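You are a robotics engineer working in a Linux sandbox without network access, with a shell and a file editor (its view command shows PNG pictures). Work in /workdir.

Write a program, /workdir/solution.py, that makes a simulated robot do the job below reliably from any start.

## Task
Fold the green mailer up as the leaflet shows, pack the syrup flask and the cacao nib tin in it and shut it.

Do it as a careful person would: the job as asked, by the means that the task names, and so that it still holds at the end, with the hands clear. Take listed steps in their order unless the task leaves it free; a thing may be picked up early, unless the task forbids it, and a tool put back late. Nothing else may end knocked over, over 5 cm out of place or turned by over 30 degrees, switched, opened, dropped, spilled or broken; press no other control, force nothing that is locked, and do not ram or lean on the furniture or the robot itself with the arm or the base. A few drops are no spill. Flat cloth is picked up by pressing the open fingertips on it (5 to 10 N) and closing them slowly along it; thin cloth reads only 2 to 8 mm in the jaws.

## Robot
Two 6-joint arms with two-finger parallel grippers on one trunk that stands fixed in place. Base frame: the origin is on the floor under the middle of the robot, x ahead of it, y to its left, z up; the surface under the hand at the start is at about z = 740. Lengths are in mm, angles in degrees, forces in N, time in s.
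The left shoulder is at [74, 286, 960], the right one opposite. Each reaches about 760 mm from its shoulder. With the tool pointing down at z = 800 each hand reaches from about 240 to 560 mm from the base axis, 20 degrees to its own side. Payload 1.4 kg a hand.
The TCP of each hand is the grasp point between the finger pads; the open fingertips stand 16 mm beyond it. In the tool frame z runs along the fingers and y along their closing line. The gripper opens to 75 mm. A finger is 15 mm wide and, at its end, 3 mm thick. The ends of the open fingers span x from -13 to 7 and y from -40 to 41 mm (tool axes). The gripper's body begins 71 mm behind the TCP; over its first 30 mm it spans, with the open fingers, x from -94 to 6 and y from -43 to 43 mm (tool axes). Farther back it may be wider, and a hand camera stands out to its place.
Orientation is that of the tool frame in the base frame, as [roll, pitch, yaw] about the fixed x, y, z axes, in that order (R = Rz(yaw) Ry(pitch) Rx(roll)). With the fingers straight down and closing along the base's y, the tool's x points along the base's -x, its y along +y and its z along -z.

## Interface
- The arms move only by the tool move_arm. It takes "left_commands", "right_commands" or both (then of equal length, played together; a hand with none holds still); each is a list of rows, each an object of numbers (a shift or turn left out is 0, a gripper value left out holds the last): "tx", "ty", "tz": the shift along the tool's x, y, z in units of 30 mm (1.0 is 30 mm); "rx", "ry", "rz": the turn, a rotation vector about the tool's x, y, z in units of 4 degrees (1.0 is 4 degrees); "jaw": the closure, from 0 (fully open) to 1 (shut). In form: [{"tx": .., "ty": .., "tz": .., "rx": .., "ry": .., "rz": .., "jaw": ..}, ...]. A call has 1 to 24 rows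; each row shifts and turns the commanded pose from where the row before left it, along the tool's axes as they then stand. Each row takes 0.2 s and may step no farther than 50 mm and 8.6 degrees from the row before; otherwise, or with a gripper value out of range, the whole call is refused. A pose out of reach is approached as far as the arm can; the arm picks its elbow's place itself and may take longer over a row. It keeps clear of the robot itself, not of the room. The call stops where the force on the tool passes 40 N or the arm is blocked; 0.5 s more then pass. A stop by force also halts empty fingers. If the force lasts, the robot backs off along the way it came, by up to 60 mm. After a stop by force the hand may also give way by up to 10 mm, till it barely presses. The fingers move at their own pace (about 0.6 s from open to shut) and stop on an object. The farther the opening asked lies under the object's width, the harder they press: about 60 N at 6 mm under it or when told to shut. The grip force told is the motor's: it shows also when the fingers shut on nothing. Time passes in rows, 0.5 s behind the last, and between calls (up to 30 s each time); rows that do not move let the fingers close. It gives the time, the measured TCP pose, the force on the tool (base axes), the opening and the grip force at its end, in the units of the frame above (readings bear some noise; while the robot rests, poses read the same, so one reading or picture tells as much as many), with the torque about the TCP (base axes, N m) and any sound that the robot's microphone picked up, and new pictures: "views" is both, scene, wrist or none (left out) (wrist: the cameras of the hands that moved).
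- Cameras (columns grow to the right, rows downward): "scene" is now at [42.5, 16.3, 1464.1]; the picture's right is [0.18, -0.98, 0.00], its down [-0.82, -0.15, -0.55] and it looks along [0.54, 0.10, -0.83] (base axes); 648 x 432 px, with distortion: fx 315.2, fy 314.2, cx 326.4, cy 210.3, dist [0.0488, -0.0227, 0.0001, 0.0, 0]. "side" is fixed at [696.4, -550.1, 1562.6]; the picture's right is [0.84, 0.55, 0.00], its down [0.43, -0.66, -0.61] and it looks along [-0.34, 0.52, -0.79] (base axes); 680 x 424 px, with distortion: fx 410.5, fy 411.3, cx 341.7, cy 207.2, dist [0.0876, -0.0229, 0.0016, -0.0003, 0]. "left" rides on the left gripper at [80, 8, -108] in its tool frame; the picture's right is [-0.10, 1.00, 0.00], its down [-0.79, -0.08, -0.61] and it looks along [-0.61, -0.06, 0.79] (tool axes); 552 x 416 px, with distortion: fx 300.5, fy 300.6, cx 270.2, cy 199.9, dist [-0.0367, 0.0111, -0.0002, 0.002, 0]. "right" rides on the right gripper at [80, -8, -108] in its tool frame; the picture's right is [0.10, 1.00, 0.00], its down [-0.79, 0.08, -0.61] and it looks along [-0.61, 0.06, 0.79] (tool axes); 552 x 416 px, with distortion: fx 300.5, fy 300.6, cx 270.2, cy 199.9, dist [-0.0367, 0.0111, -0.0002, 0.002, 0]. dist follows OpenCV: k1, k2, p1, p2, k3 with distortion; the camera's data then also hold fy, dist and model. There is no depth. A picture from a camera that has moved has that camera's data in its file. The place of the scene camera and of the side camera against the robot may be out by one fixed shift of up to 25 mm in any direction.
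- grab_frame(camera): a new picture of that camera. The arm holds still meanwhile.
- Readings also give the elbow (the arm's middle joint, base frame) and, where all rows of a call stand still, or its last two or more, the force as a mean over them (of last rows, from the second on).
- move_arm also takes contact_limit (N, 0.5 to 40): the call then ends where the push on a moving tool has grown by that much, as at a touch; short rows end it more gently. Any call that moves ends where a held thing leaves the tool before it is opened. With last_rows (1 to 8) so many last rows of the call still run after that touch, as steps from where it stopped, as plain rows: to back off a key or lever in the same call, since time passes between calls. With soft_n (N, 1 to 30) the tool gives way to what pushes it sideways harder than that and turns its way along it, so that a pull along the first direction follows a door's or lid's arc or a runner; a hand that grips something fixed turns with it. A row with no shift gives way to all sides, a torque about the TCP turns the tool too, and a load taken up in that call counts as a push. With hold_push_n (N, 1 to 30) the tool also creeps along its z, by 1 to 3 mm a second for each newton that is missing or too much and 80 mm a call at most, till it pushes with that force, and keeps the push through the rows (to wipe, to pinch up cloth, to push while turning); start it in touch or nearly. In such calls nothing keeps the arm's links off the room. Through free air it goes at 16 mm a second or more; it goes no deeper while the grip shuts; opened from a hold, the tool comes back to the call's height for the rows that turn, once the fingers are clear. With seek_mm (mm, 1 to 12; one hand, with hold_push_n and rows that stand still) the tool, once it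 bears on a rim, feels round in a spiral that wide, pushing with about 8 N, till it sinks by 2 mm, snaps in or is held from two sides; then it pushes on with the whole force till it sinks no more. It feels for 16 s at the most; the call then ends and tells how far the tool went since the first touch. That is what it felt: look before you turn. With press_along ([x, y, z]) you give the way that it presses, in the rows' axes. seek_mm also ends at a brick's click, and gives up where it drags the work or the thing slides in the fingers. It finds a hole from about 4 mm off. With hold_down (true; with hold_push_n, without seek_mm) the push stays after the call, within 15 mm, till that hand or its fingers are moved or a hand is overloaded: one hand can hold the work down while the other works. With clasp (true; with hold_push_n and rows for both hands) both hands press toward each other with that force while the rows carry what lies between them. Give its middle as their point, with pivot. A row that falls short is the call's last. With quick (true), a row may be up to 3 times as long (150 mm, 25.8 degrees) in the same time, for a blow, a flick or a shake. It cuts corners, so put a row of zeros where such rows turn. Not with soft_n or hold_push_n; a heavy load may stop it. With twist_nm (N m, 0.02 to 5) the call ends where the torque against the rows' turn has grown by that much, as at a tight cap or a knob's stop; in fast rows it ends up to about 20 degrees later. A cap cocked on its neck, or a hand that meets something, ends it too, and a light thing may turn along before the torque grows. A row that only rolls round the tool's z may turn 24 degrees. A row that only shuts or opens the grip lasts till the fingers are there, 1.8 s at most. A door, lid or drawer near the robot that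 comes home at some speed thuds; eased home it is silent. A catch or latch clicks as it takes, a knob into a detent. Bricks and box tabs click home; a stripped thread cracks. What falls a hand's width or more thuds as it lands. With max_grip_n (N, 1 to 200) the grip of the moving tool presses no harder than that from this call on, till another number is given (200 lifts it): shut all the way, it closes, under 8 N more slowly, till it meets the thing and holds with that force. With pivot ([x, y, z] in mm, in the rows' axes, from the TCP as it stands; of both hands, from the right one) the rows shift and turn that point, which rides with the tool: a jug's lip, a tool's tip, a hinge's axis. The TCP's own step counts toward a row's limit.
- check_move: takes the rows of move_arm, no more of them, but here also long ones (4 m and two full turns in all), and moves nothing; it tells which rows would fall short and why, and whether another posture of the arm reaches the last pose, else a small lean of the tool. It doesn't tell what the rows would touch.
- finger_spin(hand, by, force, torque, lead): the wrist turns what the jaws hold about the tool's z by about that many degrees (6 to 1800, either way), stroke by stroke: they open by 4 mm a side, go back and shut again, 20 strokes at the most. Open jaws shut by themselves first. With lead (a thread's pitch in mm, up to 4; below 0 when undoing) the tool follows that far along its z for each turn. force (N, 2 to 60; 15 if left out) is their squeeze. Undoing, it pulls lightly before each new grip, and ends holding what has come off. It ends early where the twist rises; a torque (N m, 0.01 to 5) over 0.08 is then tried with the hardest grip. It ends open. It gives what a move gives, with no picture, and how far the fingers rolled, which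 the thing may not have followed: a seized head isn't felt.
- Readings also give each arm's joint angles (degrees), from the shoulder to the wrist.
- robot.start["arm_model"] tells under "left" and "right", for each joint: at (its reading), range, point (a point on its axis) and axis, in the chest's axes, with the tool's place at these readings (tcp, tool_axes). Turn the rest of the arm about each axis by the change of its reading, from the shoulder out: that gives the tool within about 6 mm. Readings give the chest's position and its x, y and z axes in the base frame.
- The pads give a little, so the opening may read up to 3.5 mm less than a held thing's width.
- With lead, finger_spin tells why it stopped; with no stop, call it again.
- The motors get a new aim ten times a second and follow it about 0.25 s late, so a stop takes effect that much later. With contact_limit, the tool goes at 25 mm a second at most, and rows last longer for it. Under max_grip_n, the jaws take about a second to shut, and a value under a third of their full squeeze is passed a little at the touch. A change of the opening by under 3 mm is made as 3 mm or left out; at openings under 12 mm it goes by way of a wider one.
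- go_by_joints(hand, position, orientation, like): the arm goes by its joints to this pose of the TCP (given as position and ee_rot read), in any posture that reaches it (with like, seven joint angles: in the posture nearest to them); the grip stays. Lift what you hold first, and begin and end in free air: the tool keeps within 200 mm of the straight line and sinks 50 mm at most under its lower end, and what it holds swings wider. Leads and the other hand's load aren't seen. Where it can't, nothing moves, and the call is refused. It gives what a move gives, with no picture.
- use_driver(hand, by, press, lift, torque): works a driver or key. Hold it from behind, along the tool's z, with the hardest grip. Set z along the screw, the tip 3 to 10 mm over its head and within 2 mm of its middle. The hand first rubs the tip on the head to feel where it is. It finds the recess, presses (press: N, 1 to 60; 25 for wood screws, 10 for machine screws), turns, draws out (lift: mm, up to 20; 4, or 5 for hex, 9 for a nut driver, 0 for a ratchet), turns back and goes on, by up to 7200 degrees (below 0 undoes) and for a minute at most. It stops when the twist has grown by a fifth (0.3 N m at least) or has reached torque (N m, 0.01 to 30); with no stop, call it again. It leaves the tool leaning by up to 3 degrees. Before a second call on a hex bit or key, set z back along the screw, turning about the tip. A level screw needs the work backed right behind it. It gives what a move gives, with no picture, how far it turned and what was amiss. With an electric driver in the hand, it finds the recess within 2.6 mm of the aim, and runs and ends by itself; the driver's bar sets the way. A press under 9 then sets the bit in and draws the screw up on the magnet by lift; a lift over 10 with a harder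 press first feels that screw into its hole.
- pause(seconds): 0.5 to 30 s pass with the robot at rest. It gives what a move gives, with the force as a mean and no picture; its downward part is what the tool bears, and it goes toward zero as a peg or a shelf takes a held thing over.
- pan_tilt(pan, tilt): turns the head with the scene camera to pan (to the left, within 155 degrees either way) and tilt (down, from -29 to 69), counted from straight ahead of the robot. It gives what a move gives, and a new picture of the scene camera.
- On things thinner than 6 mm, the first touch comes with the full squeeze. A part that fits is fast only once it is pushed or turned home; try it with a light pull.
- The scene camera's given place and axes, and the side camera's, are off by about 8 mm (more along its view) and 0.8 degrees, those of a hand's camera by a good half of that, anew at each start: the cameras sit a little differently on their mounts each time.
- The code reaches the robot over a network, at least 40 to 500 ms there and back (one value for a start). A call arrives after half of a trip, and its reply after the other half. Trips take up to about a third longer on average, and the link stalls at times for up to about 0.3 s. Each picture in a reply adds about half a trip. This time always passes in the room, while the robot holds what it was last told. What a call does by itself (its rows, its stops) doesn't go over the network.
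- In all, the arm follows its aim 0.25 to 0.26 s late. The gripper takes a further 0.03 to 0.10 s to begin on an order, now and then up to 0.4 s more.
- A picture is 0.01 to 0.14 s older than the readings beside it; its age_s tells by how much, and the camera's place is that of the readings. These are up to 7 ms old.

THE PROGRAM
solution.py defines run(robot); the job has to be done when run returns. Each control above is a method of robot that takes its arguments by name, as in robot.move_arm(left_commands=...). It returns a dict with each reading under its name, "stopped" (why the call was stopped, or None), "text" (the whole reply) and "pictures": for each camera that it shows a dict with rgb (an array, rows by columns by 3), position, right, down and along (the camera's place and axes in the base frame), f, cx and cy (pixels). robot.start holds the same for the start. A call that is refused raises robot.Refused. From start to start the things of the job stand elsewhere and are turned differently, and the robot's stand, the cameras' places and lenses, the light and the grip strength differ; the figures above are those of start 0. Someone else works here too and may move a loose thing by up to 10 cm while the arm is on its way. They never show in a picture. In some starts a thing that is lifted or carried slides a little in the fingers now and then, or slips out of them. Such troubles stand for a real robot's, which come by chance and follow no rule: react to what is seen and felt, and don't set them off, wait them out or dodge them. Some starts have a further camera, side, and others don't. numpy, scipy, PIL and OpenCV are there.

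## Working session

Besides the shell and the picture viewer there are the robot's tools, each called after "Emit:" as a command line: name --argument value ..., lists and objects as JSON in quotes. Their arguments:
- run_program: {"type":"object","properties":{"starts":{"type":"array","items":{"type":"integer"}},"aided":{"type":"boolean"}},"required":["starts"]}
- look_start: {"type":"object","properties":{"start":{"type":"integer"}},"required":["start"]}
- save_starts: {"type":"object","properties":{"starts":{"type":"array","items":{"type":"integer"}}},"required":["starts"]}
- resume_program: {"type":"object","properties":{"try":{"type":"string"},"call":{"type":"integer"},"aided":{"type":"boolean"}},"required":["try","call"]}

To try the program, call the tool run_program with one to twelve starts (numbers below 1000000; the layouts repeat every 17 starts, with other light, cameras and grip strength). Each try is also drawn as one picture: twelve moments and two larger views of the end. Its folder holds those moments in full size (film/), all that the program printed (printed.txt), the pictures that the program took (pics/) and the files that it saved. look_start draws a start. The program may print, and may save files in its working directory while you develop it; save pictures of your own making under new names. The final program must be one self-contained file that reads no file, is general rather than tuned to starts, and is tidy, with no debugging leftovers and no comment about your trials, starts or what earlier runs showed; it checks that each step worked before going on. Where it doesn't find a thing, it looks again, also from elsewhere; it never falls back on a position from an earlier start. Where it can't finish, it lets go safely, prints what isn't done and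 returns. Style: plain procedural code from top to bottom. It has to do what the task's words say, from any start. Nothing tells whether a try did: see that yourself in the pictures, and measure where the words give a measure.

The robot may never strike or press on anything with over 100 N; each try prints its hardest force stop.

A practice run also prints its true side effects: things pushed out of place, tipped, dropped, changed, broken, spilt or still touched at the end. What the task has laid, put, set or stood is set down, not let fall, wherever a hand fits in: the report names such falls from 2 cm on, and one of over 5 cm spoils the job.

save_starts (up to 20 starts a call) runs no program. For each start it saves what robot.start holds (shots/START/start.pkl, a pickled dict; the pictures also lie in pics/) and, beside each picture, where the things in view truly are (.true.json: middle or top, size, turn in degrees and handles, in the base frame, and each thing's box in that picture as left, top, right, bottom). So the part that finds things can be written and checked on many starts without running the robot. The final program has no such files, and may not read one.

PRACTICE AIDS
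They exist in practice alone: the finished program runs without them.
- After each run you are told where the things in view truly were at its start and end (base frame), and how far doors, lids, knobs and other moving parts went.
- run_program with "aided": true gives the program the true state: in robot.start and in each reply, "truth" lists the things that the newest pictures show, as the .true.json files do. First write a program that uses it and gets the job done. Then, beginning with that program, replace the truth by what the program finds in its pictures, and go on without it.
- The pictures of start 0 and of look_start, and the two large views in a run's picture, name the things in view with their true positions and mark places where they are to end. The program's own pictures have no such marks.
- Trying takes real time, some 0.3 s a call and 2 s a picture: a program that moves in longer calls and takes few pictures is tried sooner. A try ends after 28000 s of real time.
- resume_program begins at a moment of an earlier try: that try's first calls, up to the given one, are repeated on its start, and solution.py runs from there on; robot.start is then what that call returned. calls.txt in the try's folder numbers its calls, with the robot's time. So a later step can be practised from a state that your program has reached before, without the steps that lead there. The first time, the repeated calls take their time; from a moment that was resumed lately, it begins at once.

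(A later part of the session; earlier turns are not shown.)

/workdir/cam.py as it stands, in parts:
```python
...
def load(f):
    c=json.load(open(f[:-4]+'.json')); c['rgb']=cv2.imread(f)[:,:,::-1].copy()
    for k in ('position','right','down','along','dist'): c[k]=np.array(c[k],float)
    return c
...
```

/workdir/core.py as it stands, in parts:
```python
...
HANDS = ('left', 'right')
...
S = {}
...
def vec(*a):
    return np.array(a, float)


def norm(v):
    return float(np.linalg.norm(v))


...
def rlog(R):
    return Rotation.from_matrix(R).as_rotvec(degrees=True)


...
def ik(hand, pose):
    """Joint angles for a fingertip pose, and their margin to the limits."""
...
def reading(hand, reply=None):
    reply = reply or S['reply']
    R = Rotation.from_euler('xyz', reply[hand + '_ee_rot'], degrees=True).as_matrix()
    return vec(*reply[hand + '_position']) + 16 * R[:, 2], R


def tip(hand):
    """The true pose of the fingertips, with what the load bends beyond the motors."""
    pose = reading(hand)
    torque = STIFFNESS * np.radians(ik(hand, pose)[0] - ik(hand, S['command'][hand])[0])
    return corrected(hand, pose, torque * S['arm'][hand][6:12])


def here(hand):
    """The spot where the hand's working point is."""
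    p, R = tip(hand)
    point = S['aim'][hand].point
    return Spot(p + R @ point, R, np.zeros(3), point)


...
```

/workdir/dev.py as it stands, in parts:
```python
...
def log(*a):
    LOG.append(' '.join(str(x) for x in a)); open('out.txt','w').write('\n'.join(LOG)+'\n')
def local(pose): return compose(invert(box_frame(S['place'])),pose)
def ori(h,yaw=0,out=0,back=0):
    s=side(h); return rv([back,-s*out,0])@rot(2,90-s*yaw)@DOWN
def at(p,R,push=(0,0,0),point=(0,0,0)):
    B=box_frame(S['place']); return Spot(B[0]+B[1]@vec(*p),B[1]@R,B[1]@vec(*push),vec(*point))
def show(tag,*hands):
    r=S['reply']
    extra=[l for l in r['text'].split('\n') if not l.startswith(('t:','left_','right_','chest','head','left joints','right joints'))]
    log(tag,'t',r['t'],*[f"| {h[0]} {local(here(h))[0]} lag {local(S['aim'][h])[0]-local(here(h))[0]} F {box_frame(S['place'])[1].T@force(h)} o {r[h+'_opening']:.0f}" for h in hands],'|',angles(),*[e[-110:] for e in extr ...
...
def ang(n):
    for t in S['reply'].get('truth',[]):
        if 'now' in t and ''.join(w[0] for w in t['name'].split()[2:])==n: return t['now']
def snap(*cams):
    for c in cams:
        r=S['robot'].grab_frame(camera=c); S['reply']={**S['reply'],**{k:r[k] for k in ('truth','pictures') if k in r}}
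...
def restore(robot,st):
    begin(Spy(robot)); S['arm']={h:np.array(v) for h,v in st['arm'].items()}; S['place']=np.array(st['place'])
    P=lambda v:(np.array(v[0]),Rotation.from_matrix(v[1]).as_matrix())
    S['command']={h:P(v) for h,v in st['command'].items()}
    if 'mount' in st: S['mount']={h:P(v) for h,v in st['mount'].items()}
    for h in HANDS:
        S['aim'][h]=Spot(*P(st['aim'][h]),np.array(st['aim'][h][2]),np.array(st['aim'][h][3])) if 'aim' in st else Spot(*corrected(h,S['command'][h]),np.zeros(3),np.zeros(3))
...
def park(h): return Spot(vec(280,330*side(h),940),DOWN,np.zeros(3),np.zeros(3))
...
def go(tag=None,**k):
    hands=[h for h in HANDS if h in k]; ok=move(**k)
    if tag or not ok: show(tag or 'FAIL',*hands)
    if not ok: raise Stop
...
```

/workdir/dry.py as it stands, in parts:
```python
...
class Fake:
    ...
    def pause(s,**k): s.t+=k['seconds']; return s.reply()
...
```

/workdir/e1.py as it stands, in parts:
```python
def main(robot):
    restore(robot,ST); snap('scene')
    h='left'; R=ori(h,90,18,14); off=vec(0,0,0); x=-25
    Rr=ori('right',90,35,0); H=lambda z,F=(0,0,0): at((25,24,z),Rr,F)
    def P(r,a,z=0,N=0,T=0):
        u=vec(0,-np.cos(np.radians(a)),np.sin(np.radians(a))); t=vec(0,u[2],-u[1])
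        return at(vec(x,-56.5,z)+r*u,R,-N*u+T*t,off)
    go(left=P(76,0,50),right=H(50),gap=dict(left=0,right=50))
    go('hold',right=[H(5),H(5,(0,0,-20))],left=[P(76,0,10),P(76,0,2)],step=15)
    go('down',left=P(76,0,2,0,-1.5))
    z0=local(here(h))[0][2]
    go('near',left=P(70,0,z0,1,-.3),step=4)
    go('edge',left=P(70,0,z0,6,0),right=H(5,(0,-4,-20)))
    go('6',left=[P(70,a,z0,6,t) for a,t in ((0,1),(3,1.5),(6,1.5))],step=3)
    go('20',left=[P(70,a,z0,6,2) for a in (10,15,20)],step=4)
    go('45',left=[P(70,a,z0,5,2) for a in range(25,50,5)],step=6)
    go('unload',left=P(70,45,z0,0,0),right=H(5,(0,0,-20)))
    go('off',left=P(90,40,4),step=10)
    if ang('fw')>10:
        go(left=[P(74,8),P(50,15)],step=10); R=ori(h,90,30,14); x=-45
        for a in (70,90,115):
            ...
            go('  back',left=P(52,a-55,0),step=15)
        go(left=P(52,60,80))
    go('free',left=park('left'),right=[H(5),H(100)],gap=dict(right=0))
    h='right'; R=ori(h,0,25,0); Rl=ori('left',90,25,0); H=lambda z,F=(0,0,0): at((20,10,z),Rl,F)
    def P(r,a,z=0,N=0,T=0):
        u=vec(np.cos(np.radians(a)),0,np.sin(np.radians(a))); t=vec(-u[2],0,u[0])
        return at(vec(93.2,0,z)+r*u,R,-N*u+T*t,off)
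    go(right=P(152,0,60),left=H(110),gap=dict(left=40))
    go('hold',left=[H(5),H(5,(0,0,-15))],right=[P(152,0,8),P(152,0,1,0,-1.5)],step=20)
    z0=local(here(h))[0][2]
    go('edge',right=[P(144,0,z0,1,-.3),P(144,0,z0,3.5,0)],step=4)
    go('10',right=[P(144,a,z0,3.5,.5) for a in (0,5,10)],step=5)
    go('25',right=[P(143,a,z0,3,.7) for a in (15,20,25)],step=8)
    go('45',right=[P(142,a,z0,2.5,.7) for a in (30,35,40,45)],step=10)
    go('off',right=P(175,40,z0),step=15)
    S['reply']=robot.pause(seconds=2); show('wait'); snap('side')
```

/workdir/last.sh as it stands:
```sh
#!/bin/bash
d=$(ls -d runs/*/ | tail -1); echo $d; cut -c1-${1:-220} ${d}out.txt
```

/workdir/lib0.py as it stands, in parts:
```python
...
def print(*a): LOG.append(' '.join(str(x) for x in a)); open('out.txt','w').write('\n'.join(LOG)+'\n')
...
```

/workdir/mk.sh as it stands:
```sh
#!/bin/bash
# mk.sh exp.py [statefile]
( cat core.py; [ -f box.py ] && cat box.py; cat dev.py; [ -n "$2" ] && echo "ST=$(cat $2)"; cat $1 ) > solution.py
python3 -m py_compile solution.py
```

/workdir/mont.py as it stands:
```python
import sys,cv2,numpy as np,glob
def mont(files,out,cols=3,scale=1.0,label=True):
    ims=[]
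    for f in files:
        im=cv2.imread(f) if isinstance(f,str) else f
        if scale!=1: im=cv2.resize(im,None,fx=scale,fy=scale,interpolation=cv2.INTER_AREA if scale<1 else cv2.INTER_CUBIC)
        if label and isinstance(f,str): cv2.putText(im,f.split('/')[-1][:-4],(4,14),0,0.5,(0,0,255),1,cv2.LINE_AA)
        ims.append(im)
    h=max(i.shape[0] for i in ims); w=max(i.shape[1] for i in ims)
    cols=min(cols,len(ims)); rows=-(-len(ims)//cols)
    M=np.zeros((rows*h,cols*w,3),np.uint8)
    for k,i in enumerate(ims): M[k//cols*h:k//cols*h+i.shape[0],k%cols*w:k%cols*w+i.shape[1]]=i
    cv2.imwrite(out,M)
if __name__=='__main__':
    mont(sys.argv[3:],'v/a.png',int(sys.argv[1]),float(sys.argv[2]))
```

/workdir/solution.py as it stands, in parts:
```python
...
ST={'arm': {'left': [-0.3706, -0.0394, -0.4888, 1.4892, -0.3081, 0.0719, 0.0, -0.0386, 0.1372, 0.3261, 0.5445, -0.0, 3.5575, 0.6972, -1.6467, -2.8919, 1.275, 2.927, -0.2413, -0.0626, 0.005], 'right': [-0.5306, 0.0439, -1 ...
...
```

```bash
cd /workdir && cat > t.py <<'EOF'
import pickle,numpy as np,sys
from core import *
np.set_printoptions(precision=1,suppress=True,linewidth=200)
for run in sys.argv[1:]:
  R=pickle.load(open(f'runs/{run}/rec.pkl','rb'))
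  for n,k,c,o in R:
    if n!='move_arm': continue
    s=str(o['t'])
    for h in HANDS:
        pose=reading(h,o); q=ik(h,pose)[0]; qc=ik(h,c[h])[0]
        s+=f" {h[0]} dq {qc-q} d {norm(c[h][0]-16*c[h][1][:,2]-o[h+'_position']):.0f} a {norm(rlog(pose[1].T@c[h][1])):.0f}"
    print(s,o['stopped'])
  print(o['text'][-700:])
EOF
python3 t.py 017_start1 018_start1
```

```text
47.6 l dq [ 0.2  0.2 -0.4 -1.7 -0.5 -0.4] d 10 a 2 r dq [ 0.9  0.2 -0.5 -0.3 -0.3  0.3] d 8 a 1 None
51.0 l dq [ 0.2  0.   0.3 -0.4 -0.3 -0. ] d 2 a 0 r dq [ 0.2  5.5  4.4  6.3  3.2 -0.4] d 96 a 16 None
52.1 l dq [ 0.   0.3  0.5 -0.3 -0.6  0. ] d 5 a 1 r dq [ 0.2  5.5  4.4  6.3  3.2 -0.3] d 96 a 16 None
53.6 l dq [-0.8  0.3 -0.7 -1.1  0.6  0.1] d 10 a 2 r dq [ 0.3  5.5  4.4  6.3  3.3 -0.4] d 96 a 16 None
54.8 l dq [-1.3 -0.3 -1.4 -5.2  4.4  0.1] d 38 a 9 r dq [ 1.   6.1  5.4 12.   1.5  0.2] d 128 a 24 None
56.6 l dq [-1.4 -1.5 -1.7 -4.3  4.7  0.1] d 43 a 9 r dq [ 1.   6.1  5.4 12.   1.5  0.3] d 128 a 24 None
58.6 l dq [-1.7 -1.8 -2.1 -4.7  4.3  1.3] d 47 a 10 r dq [ 1.1  6.1  5.4 12.   1.6  0.2] d 128 a 24 None
60.7 l dq [-2.4 -2.1 -2.4 -6.6  5.7  2.3] d 60 a 14 r dq [ 1.1  6.1  5.5 12.3  1.7 -1.1] d 128 a 24 None
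61.9 l dq [-1.4 -0.8 -1.7 -2.9  2.6  1. ] d 31 a 7 r dq [ 0.6  5.5  4.2  7.   3.9 -1.8] d 97 a 17 None
63.3 l dq [ 0.1 -0.4  0.1  0.2  0.   0.1] d 2 a 0 r dq [ 0.6  5.6  4.   7.   3.9 -1.5] d 96 a 17 None
]
left_ft_force: [0.2, -0.1, -0.1]
left_ft_torque: [-0.01, 0.02, -0.01]
left_opening: 74.9
left_grasp_force: 0.0
left_joint angles: [56.2, 18.0, 0.0, 119.3, 29.7, 99.8, -32.0]
left_elbow: [116.0, 216.0, 1210.9]
right_position: [382.9, -43.0, 759.0]
right_ee_rot: [-178.8, 30.0, -89.0]
right_ft_force: [-1.0, -0.9, 21.7]
right_ft_torque: [0.09, -0.41, -0.28]
right_opening: 74.2
right_grasp_force: 0.0
right_joint angles: [33.5, 37.1, 0.0, 110.6, 14.1, 65.8, -53.2]
right_elbow: [210.1, -200.9, 1170.0]
left joints allow a turn about the tool's z of: [50.0, -160.0]
chest position: [-0.4, -0.1, 960.0]
chest axes: [[1.0, 0.0, 0.0003], [0.0, 1.0, 0.0], [-0.0003, 0.0, 1.0]]
head pan, tilt: [-0.4, 63.8]
47.7 l dq [ 0.2  0.4 -0.3 -0.6  0.1 -0.2] d 3 a 1 r dq [ 0.2  0.4 -0.3  0.2 -0.2 -0.2] d 3 a 1 None
51.2 l dq [-0.1  0.3  0.2 -0.2 -0.1 -0.3] d 2 a 0 r dq [-0.1  6.1  4.6  8.6  5.  -0. ] d 115 a 20 None
52.2 l dq [-0.2  0.6  0.4  0.3 -0.4 -0.2] d 8 a 1 r dq [-0.   6.1  4.6  8.5  5.2 -0. ] d 115 a 20 None
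53.4 l dq [-0.3  0.2 -0.5 -0.2  0.7 -0.6] d 6 a 1 r dq [-0.   6.1  4.6  8.5  5.2 -0. ] d 115 a 20 None
55.1 l dq [-1.3 -0.1 -1.5 -4.   6.  -2. ] d 39 a 8 r dq [ 1.3  7.5  5.6 16.8  3.6  1.5] d 161 a 31 stopped in row 2 (right hand): the arm was blocked (hand on something outside); the commanded pose is now the measured one
202.0, 1207.0]
right_position: [404.1, 12.1, 769.5]
right_ee_rot: [-175.1, 39.3, -84.6]
right_ft_force: [0.6, 0.5, 0.1]
right_ft_torque: [-0.02, 0.0, -0.02]
right_opening: 49.8
right_grasp_force: 0.0
right_joint angles: [35.5, 40.8, 0.0, 104.8, 7.6, 59.8, -50.8]
right_elbow: [216.9, -188.0, 1159.9]
left joints allow a turn about the tool's z of: [10.0, -20.0]
right joints allow a turn about the tool's z of: [170.0, -60.0]
chest position: [-0.2, -0.1, 960.0]
chest axes: [[1.0, -0.0001, 0.0], [0.0001, 1.0, 0.0], [0.0, 0.0, 1.0]]
head pan, tilt: [-0.4, 63.8]
stops so far: 1
stopped in row 2 (right hand): the arm was blocked (hand on something outside); the commanded pose is now the measured one
```

```bash
cd /workdir
sed -i 's/(0,0,-20)/(0,0,-13)/g; s/(0,-4,-20)/(0,-3,-13)/; s/H(5,(0,0,-15))/H(5,(0,0,-12))/' e1.py && ./mk.sh e1.py runs/008_start1/cal.state
```

```text
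(no output)
```

Emit:
resume_program --try "runs/008_start1" --call 16 --aided true

```text
start 1: the program ran to its end; ended at 87 s after 21 calls; force stops 0; side effects: kit box is still touched; picture: runs/019_start1/film.png
truly, at the start (base frame, mm): green mailer middle [377.0, 31.0, 741.0], turned -87.0 degrees; syrup flask middle [363.0, 335.0, 751.0], turned 62.0 degrees; green mailer inside top [381.0, 31.0, 743.0], turned -87.0 degrees; cacao nib tin middle [369.0, -333.0, 750.0], turned 85.0 degrees; green mailer left outer wall middle [370.0, 159.0, 741.0], turned to -0.0 degrees (shut 90.0, open 0.0); green mailer left wall top middle [368.0, 197.0, 741.0], turned to 0.0 degrees (shut 90.0, open 0.0); green mailer right front ear middle [294.0, -89.0, 741.0], turned to -0.0 degrees (shut 90.0, open 0.0); green mailer left inner wall middle [366.0, 234.0, 741.0], turned to 0.0 degrees (shut 90.0, open 0.0); green mailer right outer wall middle [384.0, -97.0, 741.0], turned to -0.0 degrees (shut 90.0, open 0.0); green mailer right wall top middle [386.0, -134.0, 741.0], turned to 0.0 degrees (shut 90.0, open 0.0); green mailer left front ear middle [281.0, 141.0, 741.0], turned to -0.0 degrees (shut 90.0, open 0.0); green mailer right inner wall middle [388.0, -172.0, 741.0], turned to 0.0 degrees (shut 90.0, open 0.0); green mailer left back ear middle [460.0, 151.0, 741.0], turned to 0.0 degrees (shut 90.0, open 0.0); green mailer front wall middle [287.0, 26.0, 741.0], turned to 0.0 degrees (shut 90.0, open 0.0); green mailer right back ear middle [473.0, -79.0, 741.0], turned to 0.0 degrees (shut 90.0, open 0.0); green mailer back wall middle [468.0, 36.0, 741.0], turned to -0.0 degrees (shut 90.0, open 0.0)
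truly, at the end (base frame, mm): green mailer middle [378.0, 31.0, 741.0], turned -87.0 degrees; syrup flask middle [363.0, 335.0, 751.0], turned 62.0 degrees; green mailer inside top [382.0, 31.0, 743.0], turned -87.0 degrees; cacao nib tin middle [369.0, -333.0, 750.0], turned 85.0 degrees; green mailer back wall middle [469.0, 36.0, 742.0], turned to 0.0 degrees (shut 90.0, open 0.0); green mailer front wall middle [287.0, 27.0, 742.0], turned to 0.7 degrees (shut 90.0, open 0.0); green mailer right outer wall middle [384.0, -97.0, 741.0], turned to 0.0 degrees (shut 90.0, open 0.0); green mailer right inner wall middle [388.0, -172.0, 741.0], turned to 0.0 degrees (shut 90.0, open 0.0); green mailer right back ear middle [473.0, -79.0, 742.0], turned to 0.0 degrees (shut 90.0, open 0.0); green mailer right wall top middle [386.0, -134.0, 742.0], turned to -0.0 degrees (shut 90.0, open 0.0); green mailer left outer wall middle [371.0, 159.0, 742.0], turned to 0.0 degrees (shut 90.0, open 0.0); green mailer right front ear middle [294.0, -88.0, 742.0], turned to 0.0 degrees (shut 90.0, open 0.0); green mailer left back ear middle [462.0, 151.0, 742.0], turned to 0.0 degrees (shut 90.0, open 0.0); green mailer left front ear middle [283.0, 142.0, 742.0], turned to 0.0 degrees (shut 90.0, open 0.0); green mailer lid middle [558.0, 40.0, 742.0], turned to -0.0 degrees (shut 90.0, open 0.0); green mailer left wall top middle [369.0, 197.0, 742.0], turned to 0.0 degrees (shut 90.0, open 0.0)
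truly, parts that move: green mailer left outer wall turns from 90 (shut) to 0 (open) degrees: -0 at the start, -0 to -0 on the way, 0 at the end; green mailer left wall top turns from 90 (shut) to 0 (open) degrees: 0 at the start, 0 to 0 on the way, 0 at the end; green mailer right front ear turns from 90 (shut) to 0 (open) degrees: -0 at the start, -0 to -0 on the way, 0 at the end; green mailer left inner wall turns from 90 (shut) to 0 (open) degrees: 0 at the start, 0 to 0 on the way, 0 at the end; green mailer right outer wall turns from 90 (shut) to 0 (open) degrees: -0 at the start, -0 to -0 on the way, 0 at the end; green mailer right wall top turns from 90 (shut) to 0 (open) degrees: 0 at the start, 0 to 0 on the way, -0 at the end; green mailer left front ear turns from 90 (shut) to 0 (open) degrees: -0 at the start, -0 to -0 on the way, 0 at the end; green mailer right inner wall turns from 90 (shut) to 0 (open) degrees: 0 at the start, 0 to 0 on the way, 0 at the end
```

```bash
cd /workdir; ./last.sh 300
```

```text
runs/019_start1/
hold t 50.7 | l [ -24.2 -132.     3.6] lag [-0.8 -0.5 -1.6] F [-1.2 -1.8  5.2] o 0 | r [22.8 28.9  9. ] lag [ 2.2 -4.9 -4. ] F [ 1.   1.7 13.4] o 50 | box(377,31,741,-87,t0)
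down t 51.9 | l [ -24.  -131.7    3.5] lag [-1.  -0.8 -1.5] F [-0.6 -0.8  7.4] o 0 | box(377,31,741,-87,t0)
near t 53.1 | l [ -25.6 -127.5    4.4] lag [ 0.6  1.  -0.9] F [-1.4 -1.2 -0.6] o 0 | box(377,31,741,-87,t0)
edge t 54.4 | l [ -28.2 -127.     3.4] lag [3.2 0.5 0.1] F [-1.1 -7.2  1.2] o 0 | r [20.9 28.9 10.2] lag [ 4.1 -4.9 -5.2] F [-1.   4.6 11.1] o 50 | box(378,31,741,-87,t0)
6 t 56.4 | l [ -27.7 -126.4    8.8] lag [2.7 0.3 2.1] F [ 0.  -5.4  0.8] o 0 | box(378,31,741,-87,t0) fw=4
20 t 58.4 | l [-15.7 -92.   39.2] lag [ -9.3 -30.2 -11.8] F [-0.2 -0.2 -1.1] o 0 | box(378,31,741,-87,t0)
45 t 61.3 | l [-24.5 -84.2  57.8] lag [ -0.5 -21.8  -4.8] F [ 0.4 -0.4 -1.8] o 0 | box(378,31,741,-87,t0)
unload t 62.4 | l [ -25.2 -104.3   51.5] lag [ 0.2 -1.7  1.5] F [-0.3  0.9 -0.6] o 0 | r [23.7 29.   9.2] lag [ 1.3 -5.  -4.2] F [-0.2  2.3 14.9] o 50 | box(378,31,741,-87,t0)
off t 63.8 | l [ -24.7 -125.2   61. ] lag [-0.3 -0.3  0.8] F [ 0.4  1.  -2. ] o 0 | box(378,31,741,-87,t0)
free t 67.9 | l [-302.8  -84.4  198.4] lag [-1.1  4.   1.6] F [-0.1 -1.4 -0.5] o 0 | r [28.8 23.4 94.3] lag [-3.8  0.6  5.7] F [ 0.   0.1 -1.2] o 0 | box(378,31,741,-87,t0)
hold t 74.3 | l [19.2  9.8  6.1] lag [ 0.8  0.2 -1.1] F [ 0.4  1.7 11.2] o 40 | r [245.2   0.7   0.8] lag [-0.  -0.7  0.2] F [ 0.7 -0.4  3.4] o 0 | box(378,31,741,-87,t0)
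edge t 75.9 | r [238.8   0.7   0.9] lag [-1.6 -0.7 -0.1] F [ 4.4 -0.3  0.6] o 0 | box(378,31,741,-87,t0)
10 t 78.2 | r [222.6  -0.9  25.6] lag [12.4  0.9  0.2] F [ 0.7  2.4 -0.9] o 0 | box(378,31,741,-87,t0)
25 t 80.2 | r [214.   -3.5  59.2] lag [8.8 3.5 2.1] F [ 0.4  0.2 -0.2] o 0 | box(378,31,741,-87,t0)
45 t 82.7 | r [187.5  -4.2  97. ] lag [6.1 4.2 4.2] F [-0.4  1.  -0.4] o 0 | box(378,31,741,-87,t0)
off t 84.1 | r [225.8  -2.9 107.6] lag [1.5 2.9 5.7] F [-0.2 -1.6 -0.5] o 0 | box(378,31,741,-87,t0)
wait t 86.9 | box(378,31,741,-87,t0)
```

```bash
cd /workdir && cat > e1.py <<'EOF'
def main(robot):
    restore(robot,ST); snap('scene')
    h='left'; x=-35
    Rr=ori('right',90,35,0); H=lambda z,F=(0,0,0): at((35,22,z),Rr,F)
    def P(r,a,z=0,N=0,T=0):
        u=vec(0,-np.cos(np.radians(a)),np.sin(np.radians(a))); t=vec(0,u[2],-u[1])
        return at(vec(x,-56.5,z)+r*u,R,-N*u+T*t,off)
    first=True
    for lean,N,calls in ((12,6,[(3,6,10,15,20,26,32,38,45)]),(12,6,[(2,),(4,),(6,),(9,),(12,),(16,),(20,),(26,32),(38,45)]),(20,8,[(3,6,10),(15,20),(26,32,38,45)])):
        R=ori(h,90,6,lean); off=vec(0,22,0); log('TRY',lean,N)
        if (R@off)[1]>0: off=-off
        if first:
            go(left=P(75,0,50),right=H(50),gap=dict(left=44,right=50))
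            go('hold',right=[H(7),H(7,(0,0,-13))],left=[P(75,0,10),P(75,0,2,0,-1.5)],step=15); first=False
        else: go('down',left=[P(75,0,10),P(75,0,2,0,-1.5)],step=15)
        z0=local(here(h))[0][2]
        go('edge',left=[P(68,0,z0,2,-1.5),P(68,0,z0,N,-1.5)],right=[H(7,(0,0,-13)),H(7,(0,-3,-13))],step=4)
        for c in calls:
            go(str(c[-1]),left=[P(68,a,z0,N,1) for a in c],step=9); log('     ',ang('fw'),np.round(68*np.sin(np.radians(ang('fw')))-local(here(h))[0][2]+z0,2))
            if c[-1]>8 and ang('fw')<2: break
        a=c[-1]
        go('off',left=[P(68,a,z0,0,0),P(84,a,z0+8)],right=H(7,(0,0,-13)),step=12)
        if ang('fw')>8: break
    else: return
    R=ori(h,90,18,14); off=vec(0,0,0); x=-25
    go(left=[P(90,45),P(75,8)],step=15,gap=0); go(left=P(50,12),step=10); R=ori(h,90,30,14); x=-45
    for a in (70,90,115):
        go(str(a),left=P(48,a,0,0,2),step=8)
        go('  back',left=P(52,a-55,0),step=15)
    S['reply']=robot.pause(seconds=2); show('wait'); snap('side')
EOF
./mk.sh e1.py runs/008_start1/cal.state; python3 dry.py | grep -v '\^' 
```

```text
    TRY 12 6
1 t4 lr 15 | hands 38.2 body f+1.3 12 | cmd 28.2 body f+1.4 12 | plate 31.2 body  l 14
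2 t6 lr 9 | cmd 15.9 f+1.4 f+1.4 8 | plate 29.7 body  l 6
3 t8 lr 5 | cmd -17.6 f+1.3 body 4 | plate 34.7 j5  l 0
4 t11 l 9 | hands 22.1 f+1.3 f+1.4 8 | cmd -12.4 f+1.3 body 0
          45 0.51
5 t13 lr 5 | hands 22.1 f+1.3 f+1.4 0 | cmd 13.1 f+1.3 body 1
6 t15 l 6 | plate 6.2 body  l 5
7 t16 l 3 | cmd 29.2 body body 2 | plate 14.8 body  l 0
8 t18 l 7 | hands 39.2 body body 4 | plate 36.0 j5  l 0
9 t20 l 5 | plate 24.0 j5  l 4
10 t22 l 8 | hands 33.6 f+1.3 f+1.4 7
11 t24 l 5 | hands 38.8 f+1.3 f+1.4 0 | plate 35.4 body  l 4
12 t27 l 9 | hands 21.0 f+1.3 body 8
13 t28 l 4 | hands 26.4 f+1.3 f+1.4 0
```

Emit:
resume_program --try "runs/008_start1" --call 16 --aided true

```text
start 1: the program ran to its end; ended at 74 s after 17 calls; force stops 0; side effects: kit box is still touched; picture: runs/020_start1/film.png
truly, at the start (base frame, mm): green mailer middle [377.0, 31.0, 741.0], turned -87.0 degrees; syrup flask middle [363.0, 335.0, 751.0], turned 62.0 degrees; green mailer inside top [381.0, 31.0, 743.0], turned -87.0 degrees; cacao nib tin middle [369.0, -333.0, 750.0], turned 85.0 degrees; green mailer left outer wall middle [370.0, 159.0, 741.0], turned to -0.0 degrees (shut 90.0, open 0.0); green mailer left wall top middle [368.0, 197.0, 741.0], turned to 0.0 degrees (shut 90.0, open 0.0); green mailer right front ear middle [294.0, -89.0, 741.0], turned to -0.0 degrees (shut 90.0, open 0.0); green mailer left inner wall middle [366.0, 234.0, 741.0], turned to 0.0 degrees (shut 90.0, open 0.0); green mailer right outer wall middle [384.0, -97.0, 741.0], turned to -0.0 degrees (shut 90.0, open 0.0); green mailer right wall top middle [386.0, -134.0, 741.0], turned to 0.0 degrees (shut 90.0, open 0.0); green mailer left front ear middle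 [281.0, 141.0, 741.0], turned to -0.0 degrees (shut 90.0, open 0.0); green mailer right inner wall middle [388.0, -172.0, 741.0], turned to 0.0 degrees (shut 90.0, open 0.0); green mailer left back ear middle [460.0, 151.0, 741.0], turned to 0.0 degrees (shut 90.0, open 0.0); green mailer front wall middle [287.0, 26.0, 741.0], turned to 0.0 degrees (shut 90.0, open 0.0); green mailer right back ear middle [473.0, -79.0, 741.0], turned to 0.0 degrees (shut 90.0, open 0.0); green mailer back wall middle [468.0, 36.0, 741.0], turned to -0.0 degrees (shut 90.0, open 0.0)
truly, at the end (base frame, mm): green mailer middle [383.0, 31.0, 741.0], turned -90.0 degrees; syrup flask middle [363.0, 335.0, 751.0], turned 62.0 degrees; green mailer inside top [387.0, 31.0, 743.0], turned -90.0 degrees; cacao nib tin middle [369.0, -333.0, 750.0], turned 85.0 degrees; green mailer front wall middle [293.0, 32.0, 742.0], turned to 0.5 degrees (shut 90.0, open 0.0); green mailer right outer wall middle [382.0, -97.0, 742.0], turned to 0.0 degrees (shut 90.0, open 0.0); green mailer back wall middle [474.0, 31.0, 742.0], turned to 0.0 degrees (shut 90.0, open 0.0); green mailer right back ear middle [472.0, -84.0, 742.0], turned to 0.0 degrees (shut 90.0, open 0.0); green mailer left front ear middle [294.0, 147.0, 742.0], turned to 0.0 degrees (shut 90.0, open 0.0); green mailer right wall top middle [382.0, -135.0, 742.0], turned to -0.0 degrees (shut 90.0, open 0.0); green mailer right front ear middle [293.0, -83.0, 742.0], turned to 0.0 degrees (shut 90.0, open 0.0); green mailer right inner wall middle [382.0, -172.0, 742.0], turned to -0.0 degrees (shut 90.0, open 0.0); green mailer left outer wall middle [384.0, 159.0, 742.0], turned to 0.0 degrees (shut 90.0, open 0.0); green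 mailer lid middle [564.0, 30.0, 742.0], turned to -0.0 degrees (shut 90.0, open 0.0); green mailer right lid wing middle [563.0, -78.0, 742.0], turned to 0.0 degrees (shut 90.0, open 0.0); green mailer left back ear middle [474.0, 146.0, 742.0], turned to 0.0 degrees (shut 90.0, open 0.0)
truly, parts that move: green mailer left outer wall turns from 90 (shut) to 0 (open) degrees: -0 at the start, -0 to -0 on the way, 0 at the end; green mailer left wall top turns from 90 (shut) to 0 (open) degrees: 0 at the start, 0 to 0 on the way, 0 at the end; green mailer right front ear turns from 90 (shut) to 0 (open) degrees: -0 at the start, -0 to -0 on the way, 0 at the end; green mailer left inner wall turns from 90 (shut) to 0 (open) degrees: 0 at the start, 0 to 0 on the way, 0 at the end; green mailer right outer wall turns from 90 (shut) to 0 (open) degrees: -0 at the start, -0 to -0 on the way, 0 at the end; green mailer right wall top turns from 90 (shut) to 0 (open) degrees: 0 at the start, 0 to 0 on the way, -0 at the end; green mailer left front ear turns from 90 (shut) to 0 (open) degrees: -0 at the start, -0 to -0 on the way, 0 at the end; green mailer right inner wall turns from 90 (shut) to 0 (open) degrees: 0 at the start, 0 to 0 on the way, -0 at the end
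```

```bash
cd /workdir; ./last.sh 300
```

```text
runs/020_start1/
TRY 12 6
hold t 50.5 | l [ -34.6 -131.7    3. ] lag [-0.4  0.2 -1. ] F [-1.6 -0.8  3.2] o 44 | r [34.  28.   9.7] lag [ 1.  -6.  -2.7] F [-1.2  3.9 12.3] o 50 | box(377,31,741,-87,t0)
edge t 52.4 | l [ -36.5 -120.5    3.2] lag [ 1.5 -4.  -0.2] F [-1.6 -5.2 -0.1] o 45 | r [31.6 27.4 11.1] lag [ 3.4 -5.4 -4.1] F [-0.2  5.  12.2] o 50 | box(381,32,741,-89,t0)
45 t 55.1 | l [-29.8 -80.5  51. ] lag [ -5.2 -24.1   0.1] F [-0.8 -0.6 -0.4] o 44 | box(381,32,741,-89,t0)
      0.0 -47.99
off t 57.0 | l [ -35.5 -115.5   67.1] lag [ 0.5 -0.4  3.3] F [-0.1  0.1 -1. ] o 44 | r [35.2 25.4  9. ] lag [-0.2 -3.4 -2. ] F [-0.3  1.9 12.8] o 50 | box(381,32,741,-89,t0)
TRY 12 6
down t 59.0 | l [ -33.6 -132.1    3.2] lag [-1.4  0.6 -1.2] F [ 0.9 -0.   4.1] o 44 | box(381,32,741,-89,t0)
edge t 60.9 | l [ -36.8 -120.2    3.1] lag [ 1.8 -4.3  0.1] F [-1.  -6.5  1.2] o 45 | r [32.2 26.6 10.4] lag [ 2.8 -4.6 -3.4] F [-2.4  4.8 11. ] o 50 | box(381,32,741,-89,t0)
2 t 61.9 | l [ -36.3 -120.     4.4] lag [ 1.3 -4.4  1.2] F [-0.8 -5.8 -1. ] o 45 | box(381,31,741,-89,t0)
      0.6 -0.47
4 t 62.9 | l [ -36.2 -120.1    5.4] lag [ 1.2 -4.2  2.5] F [-0.1 -3.7 -0.6] o 45 | box(381,31,741,-89,t0)
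      1.5 -0.42
6 t 63.9 | l [-27.5 -97.7  14.6] lag [ -7.5 -26.4  -4.2] F [-0.1  0.3 -1.7] o 44 | box(381,31,741,-89,t0)
      1.2 -9.93
9 t 64.9 | l [-22.2 -91.7  21.9] lag [-12.8 -31.9  -8.1] F [ 0.2 -0.5 -0.7] o 44 | box(381,31,741,-89,t0)
      1.2 -17.27
off t 66.7 | l [ -32.4 -137.2   24.3] lag [-2.6 -2.3  0.1] F [ 0.9  1.  -0.7] o 44 | r [35.1 25.6  9. ] lag [-0.1 -3.6 -2. ] F [ 0.2  1.4 13.8] o 50 | box(381,31,741,-89,t0)
TRY 20 8
down t 68.1 | l [ -35.  -133.1    3.2] lag [ 0.   1.6 -1.2] F [ 0.3 -1.4  5.7] o 44 | box(381,31,741,-89,t0)
edge t 70.0 | l [ -37.8 -117.1    5.2] lag [ 2.8 -7.4 -2. ] F [-1.8 -5.1  0. ] o 45 | r [32.9 27.  10.6] lag [ 2.1 -5.  -3.6] F [ 1.   3.1 14.6] o 50 | box(383,31,742,-90,t0)
10 t 71.4 | l [-25.1 -88.   27.4] lag [ -9.9 -35.4 -12.3] F [ 0.9  0.1 -1.1] o 44 | box(383,31,741,-90,t0)
      0.5 -23.56
off t 73.5 | l [ -33.4 -137.5   24.4] lag [-1.6 -1.8  1.4] F [1.5 0.9 0.2] o 44 | r [36.  25.3  8.6] lag [-1.  -3.3 -1.6] F [-0.7  1.1 14. ] o 50 | box(383,31,741,-90,t0)
```

```bash
cd /workdir && cat > t.py <<'EOF'
import pickle,numpy as np,sys
from core import *
exec(open('dev.py').read().replace("open('out.txt','w')","open('/dev/null','w')"))
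st=eval(open('runs/008_start1/cal.state').read()); S['arm']={h:np.array(v) for h,v in st['arm'].items()}; S['place']=np.array(st['place'])
np.set_printoptions(precision=2,suppress=True,linewidth=200)
for run in sys.argv[1:]:
  R=pickle.load(open(f'runs/{run}/rec.pkl','rb'))
  for n,k,c,o in R:
    if n!='move_arm': continue
    S['reply']=o; S['command']=c; s=str(o['t'])
    for h in HANDS:
        p,Q=local(tip(h)); q=ik(h,reading(h))[0]
        if p[2]>25: continue
        low=[min((p+Q@[x,sg*(o[h+'_opening']/2+t),0])[2] for x in(-5,6) for t in (0,3)) for sg in(1,-1)]
        s+=f" | {h[0]} {p} lean {np.degrees(np.arctan2(-Q[:2,2],-Q[2,2]))} low {np.array(low)}"
    print(s,ang('fw'),ang('row'),ang('riw'))
EOF
python3 t.py 019_start1 020_start1
```

```text
47.9 0.0 -0.0 0.0
50.7 | l [ -24.16 -132.04    3.56] lean [-18.69 -14.69] low [1.69 0.97] | r [22.8  28.91  8.97] lean [35.49 -0.78] low [5.25 5.7 ] 0.0 0.0 -0.0
51.9 | l [ -24.02 -131.73    3.51] lean [-18.72 -14.56] low [1.64 0.93] | r [23.24 29.26  9.2 ] lean [35.59 -0.81] low [5.44 5.94] 0.0 0.0 -0.0
53.1 | l [ -25.62 -127.53    4.43] lean [-18.44 -14.89] low [2.58 1.85] | r [23.27 29.11  9.16] lean [35.58 -0.8 ] low [5.4 5.9] 0.0 0.0 -0.0
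54.4 | l [ -28.18 -126.96    3.37] lean [-18.06 -14.5 ] low [1.57 0.85] | r [20.88 28.92 10.19] lean [35.91 -0.89] low [6.38 6.93] -0.0 0.0 -0.0
56.4 | l [ -27.74 -126.42    8.76] lean [-17.68 -14.42] low [6.99 6.28] | r [20.79 29.38 10.32] lean [35.93 -0.91] low [6.5  7.07] 3.9 0.0 -0.0
58.4 | r [20.79 29.38 10.32] lean [35.93 -0.91] low [6.5  7.07] 0.7 0.0 -0.0
61.3 | r [20.79 29.38 10.32] lean [35.93 -0.91] low [6.5  7.07] 0.7 0.0 -0.0
62.4 | r [23.69 29.    9.15] lean [35.64 -0.99] low [5.41 5.87] 0.7 0.0 -0.0
63.8 | r [23.58 28.61  8.79] lean [35.56 -0.8 ] low [5.09 5.49] 0.7 0.0 -0.0
67.9 0.7 0.0 -0.0
71.6 0.7 0.0 -0.0
74.3 | l [19.22  9.82  6.06] lean [-24.89  -0.22] low [3.56 3.5 ] | r [245.21   0.73   0.8 ] lean [24.78 -0.25] low [ 0.77 -0.48] 0.7 0.0 -0.0
75.9 | l [19.43 10.    6.18] lean [-24.91  -0.17] low [3.66 3.65] | r [238.77   0.73   0.86] lean [24.8  -0.25] low [ 0.84 -0.41] 0.7 0.0 -0.0
78.2 | l [19.4   9.78  6.11] lean [-25.01  -0.1 ] low [3.57 3.58] 0.7 0.0 0.0
80.2 | l [19.4   9.78  6.11] lean [-25.01  -0.1 ] low [3.57 3.58] 0.7 0.0 0.0
82.7 | l [19.22  9.85  6.01] lean [-24.99  -0.2 ] low [3.5  3.45] 0.7 0.0 0.0
84.1 | l [19.4   9.63  6.  ] lean [-24.99  -0.2 ] low [3.49 3.43] 0.7 0.0 0.0
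47.8 0.0 -0.0 0.0
50.5 | l [ -35.02 -110.15    7.48] lean [ -6.14 -11.92] low [11.37  1.7 ] | r [34.03 27.99  9.67] lean [35.22 -0.98] low [5.93 6.46] 0.0 0.0 -0.0
52.4 | l [-36.73 -99.05   8.04] lean [ -5.91 -12.89] low [12.38  1.82] | r [31.64 27.43 11.12] lean [35.71 -0.63] low [7.42 7.79] 0.0 0.0 -0.0
55.1 | r [31.69 27.45 10.77] lean [35.72 -0.56] low [7.06 7.44] 0.0 0.0 -0.0
57.0 | r [35.19 25.44  8.98] lean [35.29 -0.54] low [5.37 5.64] 0.0 0.0 -0.0
59.0 | l [ -33.94 -110.54    7.68] lean [ -6.21 -11.8 ] low [11.53  1.94] | r [34.98 25.37  8.88] lean [35.29 -0.54] low [5.27 5.54] 0.0 0.0 -0.0
60.9 | l [-37.09 -98.77   8.11] lean [ -5.71 -13.12] low [12.56  1.81] | r [32.19 26.59 10.36] lean [35.67 -0.63] low [6.65 7.04] 0.0 0.0 -0.0
61.9 | l [-36.58 -98.59   9.32] lean [ -5.56 -13.  ] low [13.74  3.09] | r [32.16 26.74 10.4 ] lean [35.68 -0.63] low [6.69 7.09] 0.6 0.0 -0.0
62.9 | l [-36.48 -98.68  10.34] lean [ -5.57 -13.01] low [14.77  4.1 ] | r [32.16 26.74 10.4 ] lean [35.68 -0.63] low [6.69 7.09] 1.5 0.0 -0.0
63.9 | l [-28.19 -76.76  21.23] lean [ -6.9  -17.83] low [27.21 12.92] | r [32.16 26.74 10.4 ] lean [35.68 -0.63] low [6.69 7.09] 1.2 0.0 -0.0
64.9 | r [32.16 26.74 10.4 ] lean [35.68 -0.63] low [6.69 7.09] 1.2 0.0 -0.0
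66.7 | r [35.1  25.55  8.99] lean [35.3 -0.5] low [5.41 5.62] 1.2 0.0 -0.0
68.1 | l [ -35.42 -112.34   10.53] lean [ -6.28 -19.48] low [17.23  1.58] | r [34.99 25.59  9.01] lean [35.3  -0.51] low [5.43 5.64] 1.2 0.0 -0.0
70.0 | l [-38.23 -96.71  13.38] lean [ -5.66 -21.85] low [21.09  3.45] | r [32.93 27.02 10.64] lean [35.46 -0.74] low [6.98 7.32] 1.0 0.0 -0.0
71.4 | r [33.3  26.17  9.86] lean [35.43 -0.7 ] low [6.22 6.53] 0.5 0.0 -0.0
73.5 | r [36.04 25.27  8.64] lean [35.16 -0.62] low [5.09 5.28] 0.5 0.0 -0.0
```

```bash
cd /workdir
cat > e1.py <<'EOF'
def lift(h,c,u0,L,R,off,N,name,hold,tops,tries=4):
    def P(r,a,z=0,N=0,T=0):
        u=vec(*u0,0)*np.cos(np.radians(a))+vec(0,0,np.sin(np.radians(a))); t=vec(0,0,np.cos(np.radians(a)))-vec(*u0,0)*np.sin(np.radians(a))
        return at(vec(*c,z)+r*u,R,-N*u+T*t,off)
    for k in range(tries):
        log('TRY',name,k)
        go('down',step=15,**{h:[P(L+6,0,10),P(L+6,0,2,0,-2.5)]})
        z0=local(here(h))[0][2]
        go('edge',step=4,**{h:[P(L,0,z0,2.5,-2.5),P(L,0,z0,N+1.5,-2.5)]})
        for t in tops:
            go(str(t[-1]),step=10,**{h:[P(L,a,z0,N,.5) for a in t]})
            miss=norm(here(h).p-S['aim'][h].p); log('     ',ang(name),miss)
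            if miss>11 and ang(name)<8: break
        a=t[-1]
        go('off',step=12,**{h:[P(L,a,z0,0,0),P(L+14,a,z0+4)]})
        if ang(name)>6: return P
def main(robot):
    restore(robot,ST); snap('scene')
    Rr=ori('right',90,35,0); H=lambda z,F=(0,0,0): at((20,8,z),Rr,F)
    R=ori('left',90,18,14); x=-25
    go(left=at((x,-131,50),R),right=H(50),gap=dict(left=0,right=70))
    go('hold',right=[H(7),H(7,(0,-1,-14))],step=15)
    P=lift('left',(x,-56.5),(0,-1),70.5,R,(0,0,0),3.5,'fw',None,[(0,3,6),(10,15,20),(26,32,38,45)],3)
    go(left=at((x,-131,100),R))
    go('free',left=park('left'),right=[H(5),H(100)],gap=dict(right=0))
    R=ori('right',0,14,18); Rl=ori('left',90,25,0); H=lambda z,F=(0,0,0): at((20,10,z),Rl,F)
    go(right=at((245,0,60),R),left=H(110),gap=dict(left=60))
    go('hold',left=[H(5),H(5,(0,0,-12))],step=20)
    lift('right',(93.2,0),(1,0),145,R,(0,0,0),2.5,'row',None,[(0,2,4),(7,10,14),(18,23,28),(34,40,46)],3)
    S['reply']=robot.pause(seconds=2); show('wait'); snap('side')
EOF
./mk.sh e1.py runs/008_start1/cal.state; python3 dry.py | grep '|' 
```

```text
1 t4 lr 15 | hands 34.5 body f+1.4 12 | cmd 25.7 body f+1.4 12 | plate 6.3 body  l 14
3 t8 l 5 | cmd 29.2 body f+1.4 4 | plate -1.5 j5  l 4
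4 t10 l 4 | cmd 9.0 f+1.2 f+1.4 3 | plate 3.4 j5  l 0
5 t11 l 3 | cmd 10.3 f+1.2 f+1.4 0 | plate 14.7 j5  l 0
6 t13 l 3 | cmd 9.3 f+1.1 f+1.3 2 | plate 22.2 j5  l 0
7 t14 l 4 | hands 37.4 body f+1.4 3 | cmd 9.5 f+1.1 f+1.3 0 | plate 27.6 body  l 0
8 t16 l 3 | hands 37.4 body f+1.4 0 | cmd 15.6 f+1.0 f+1.4 0 | plate 22.8 body  l 2
9 t17 l 2 | plate 20.1 body  l 1
10 t21 lr 16 | plate 39.5 body  l 1
```

Emit:
resume_program --try "runs/008_start1" --call 16 --aided true

```text
start 1: the program ran to its end; ended at 114 s after 38 calls; force stops 0; side effects: kit box is still touched; picture: runs/021_start1/film.png
truly, at the start (base frame, mm): green mailer middle [377.0, 31.0, 741.0], turned -87.0 degrees; syrup flask middle [363.0, 335.0, 751.0], turned 62.0 degrees; green mailer inside top [381.0, 31.0, 743.0], turned -87.0 degrees; cacao nib tin middle [369.0, -333.0, 750.0], turned 85.0 degrees; green mailer left outer wall middle [370.0, 159.0, 741.0], turned to -0.0 degrees (shut 90.0, open 0.0); green mailer left wall top middle [368.0, 197.0, 741.0], turned to 0.0 degrees (shut 90.0, open 0.0); green mailer right front ear middle [294.0, -89.0, 741.0], turned to -0.0 degrees (shut 90.0, open 0.0); green mailer left inner wall middle [366.0, 234.0, 741.0], turned to 0.0 degrees (shut 90.0, open 0.0); green mailer right outer wall middle [384.0, -97.0, 741.0], turned to -0.0 degrees (shut 90.0, open 0.0); green mailer right wall top middle [386.0, -134.0, 741.0], turned to 0.0 degrees (shut 90.0, open 0.0); green mailer left front ear middle [281.0, 141.0, 741.0], turned to -0.0 degrees (shut 90.0, open 0.0); green mailer right inner wall middle [388.0, -172.0, 741.0], turned to 0.0 degrees (shut 90.0, open 0.0); green mailer left back ear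 middle [460.0, 151.0, 741.0], turned to 0.0 degrees (shut 90.0, open 0.0); green mailer front wall middle [287.0, 26.0, 741.0], turned to 0.0 degrees (shut 90.0, open 0.0); green mailer right back ear middle [473.0, -79.0, 741.0], turned to 0.0 degrees (shut 90.0, open 0.0); green mailer back wall middle [468.0, 36.0, 741.0], turned to -0.0 degrees (shut 90.0, open 0.0)
truly, at the end (base frame, mm): green mailer middle [376.0, 32.0, 741.0], turned -88.0 degrees; syrup flask middle [363.0, 335.0, 751.0], turned 62.0 degrees; green mailer inside top [380.0, 32.0, 743.0], turned -88.0 degrees; cacao nib tin middle [369.0, -333.0, 750.0], turned 85.0 degrees; green mailer back wall middle [467.0, 36.0, 742.0], turned to 0.0 degrees (shut 90.0, open 0.0); green mailer front wall middle [286.0, 28.0, 742.0], turned to 0.8 degrees (shut 90.0, open 0.0); green mailer right inner wall middle [385.0, -170.0, 759.0], turned to -0.2 degrees (shut 90.0, open 0.0); green mailer right outer wall middle [382.0, -95.0, 747.0], turned to 9.4 degrees (shut 90.0, open 0.0); green mailer right wall top middle [384.0, -133.0, 753.0], turned to -0.5 degrees (shut 90.0, open 0.0); green mailer right back ear middle [471.0, -79.0, 742.0], turned to 0.1 degrees (shut 90.0, open 0.0); green mailer left outer wall middle [371.0, 160.0, 742.0], turned to 0.0 degrees (shut 90.0, open 0.0); green mailer right front ear middle [292.0, -87.0, 742.0], turned to 0.0 degrees (shut 90.0, open 0.0); green mailer left back ear middle [461.0, 151.0, 742.0], turned to 0.1 degrees (shut 90.0, open 0.0); green mailer left front ear middle [282.0, 143.0, 742.0], turned to 0.0 degrees (shut 90.0, open 0.0); green mailer lid middle [557.0, 40.0, 741.0], turned to -0.0 degrees (shut 90.0, open 0.0); green mailer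 left wall top middle [369.0, 198.0, 742.0], turned to 0.0 degrees (shut 90.0, open 0.0)
truly, parts that move: green mailer left outer wall turns from 90 (shut) to 0 (open) degrees: -0 at the start, -0 to -0 on the way, 0 at the end; green mailer left wall top turns from 90 (shut) to 0 (open) degrees: 0 at the start, 0 to 0 on the way, 0 at the end; green mailer right front ear turns from 90 (shut) to 0 (open) degrees: -0 at the start, -0 to -0 on the way, 0 at the end; green mailer left inner wall turns from 90 (shut) to 0 (open) degrees: 0 at the start, 0 to 0 on the way, 0 at the end; green mailer right outer wall turns from 90 (shut) to 0 (open) degrees: -0 at the start, -0 to 36 on the way, 9.4 at the end; green mailer right wall top turns from 90 (shut) to 0 (open) degrees: 0 at the start, -0.5 to 11.4 on the way, -0.5 at the end; green mailer left front ear turns from 90 (shut) to 0 (open) degrees: -0 at the start, -0 to -0 on the way, 0 at the end; green mailer right inner wall turns from 90 (shut) to 0 (open) degrees: 0 at the start, -0.2 to 10.5 on the way, -0.2 at the end
```

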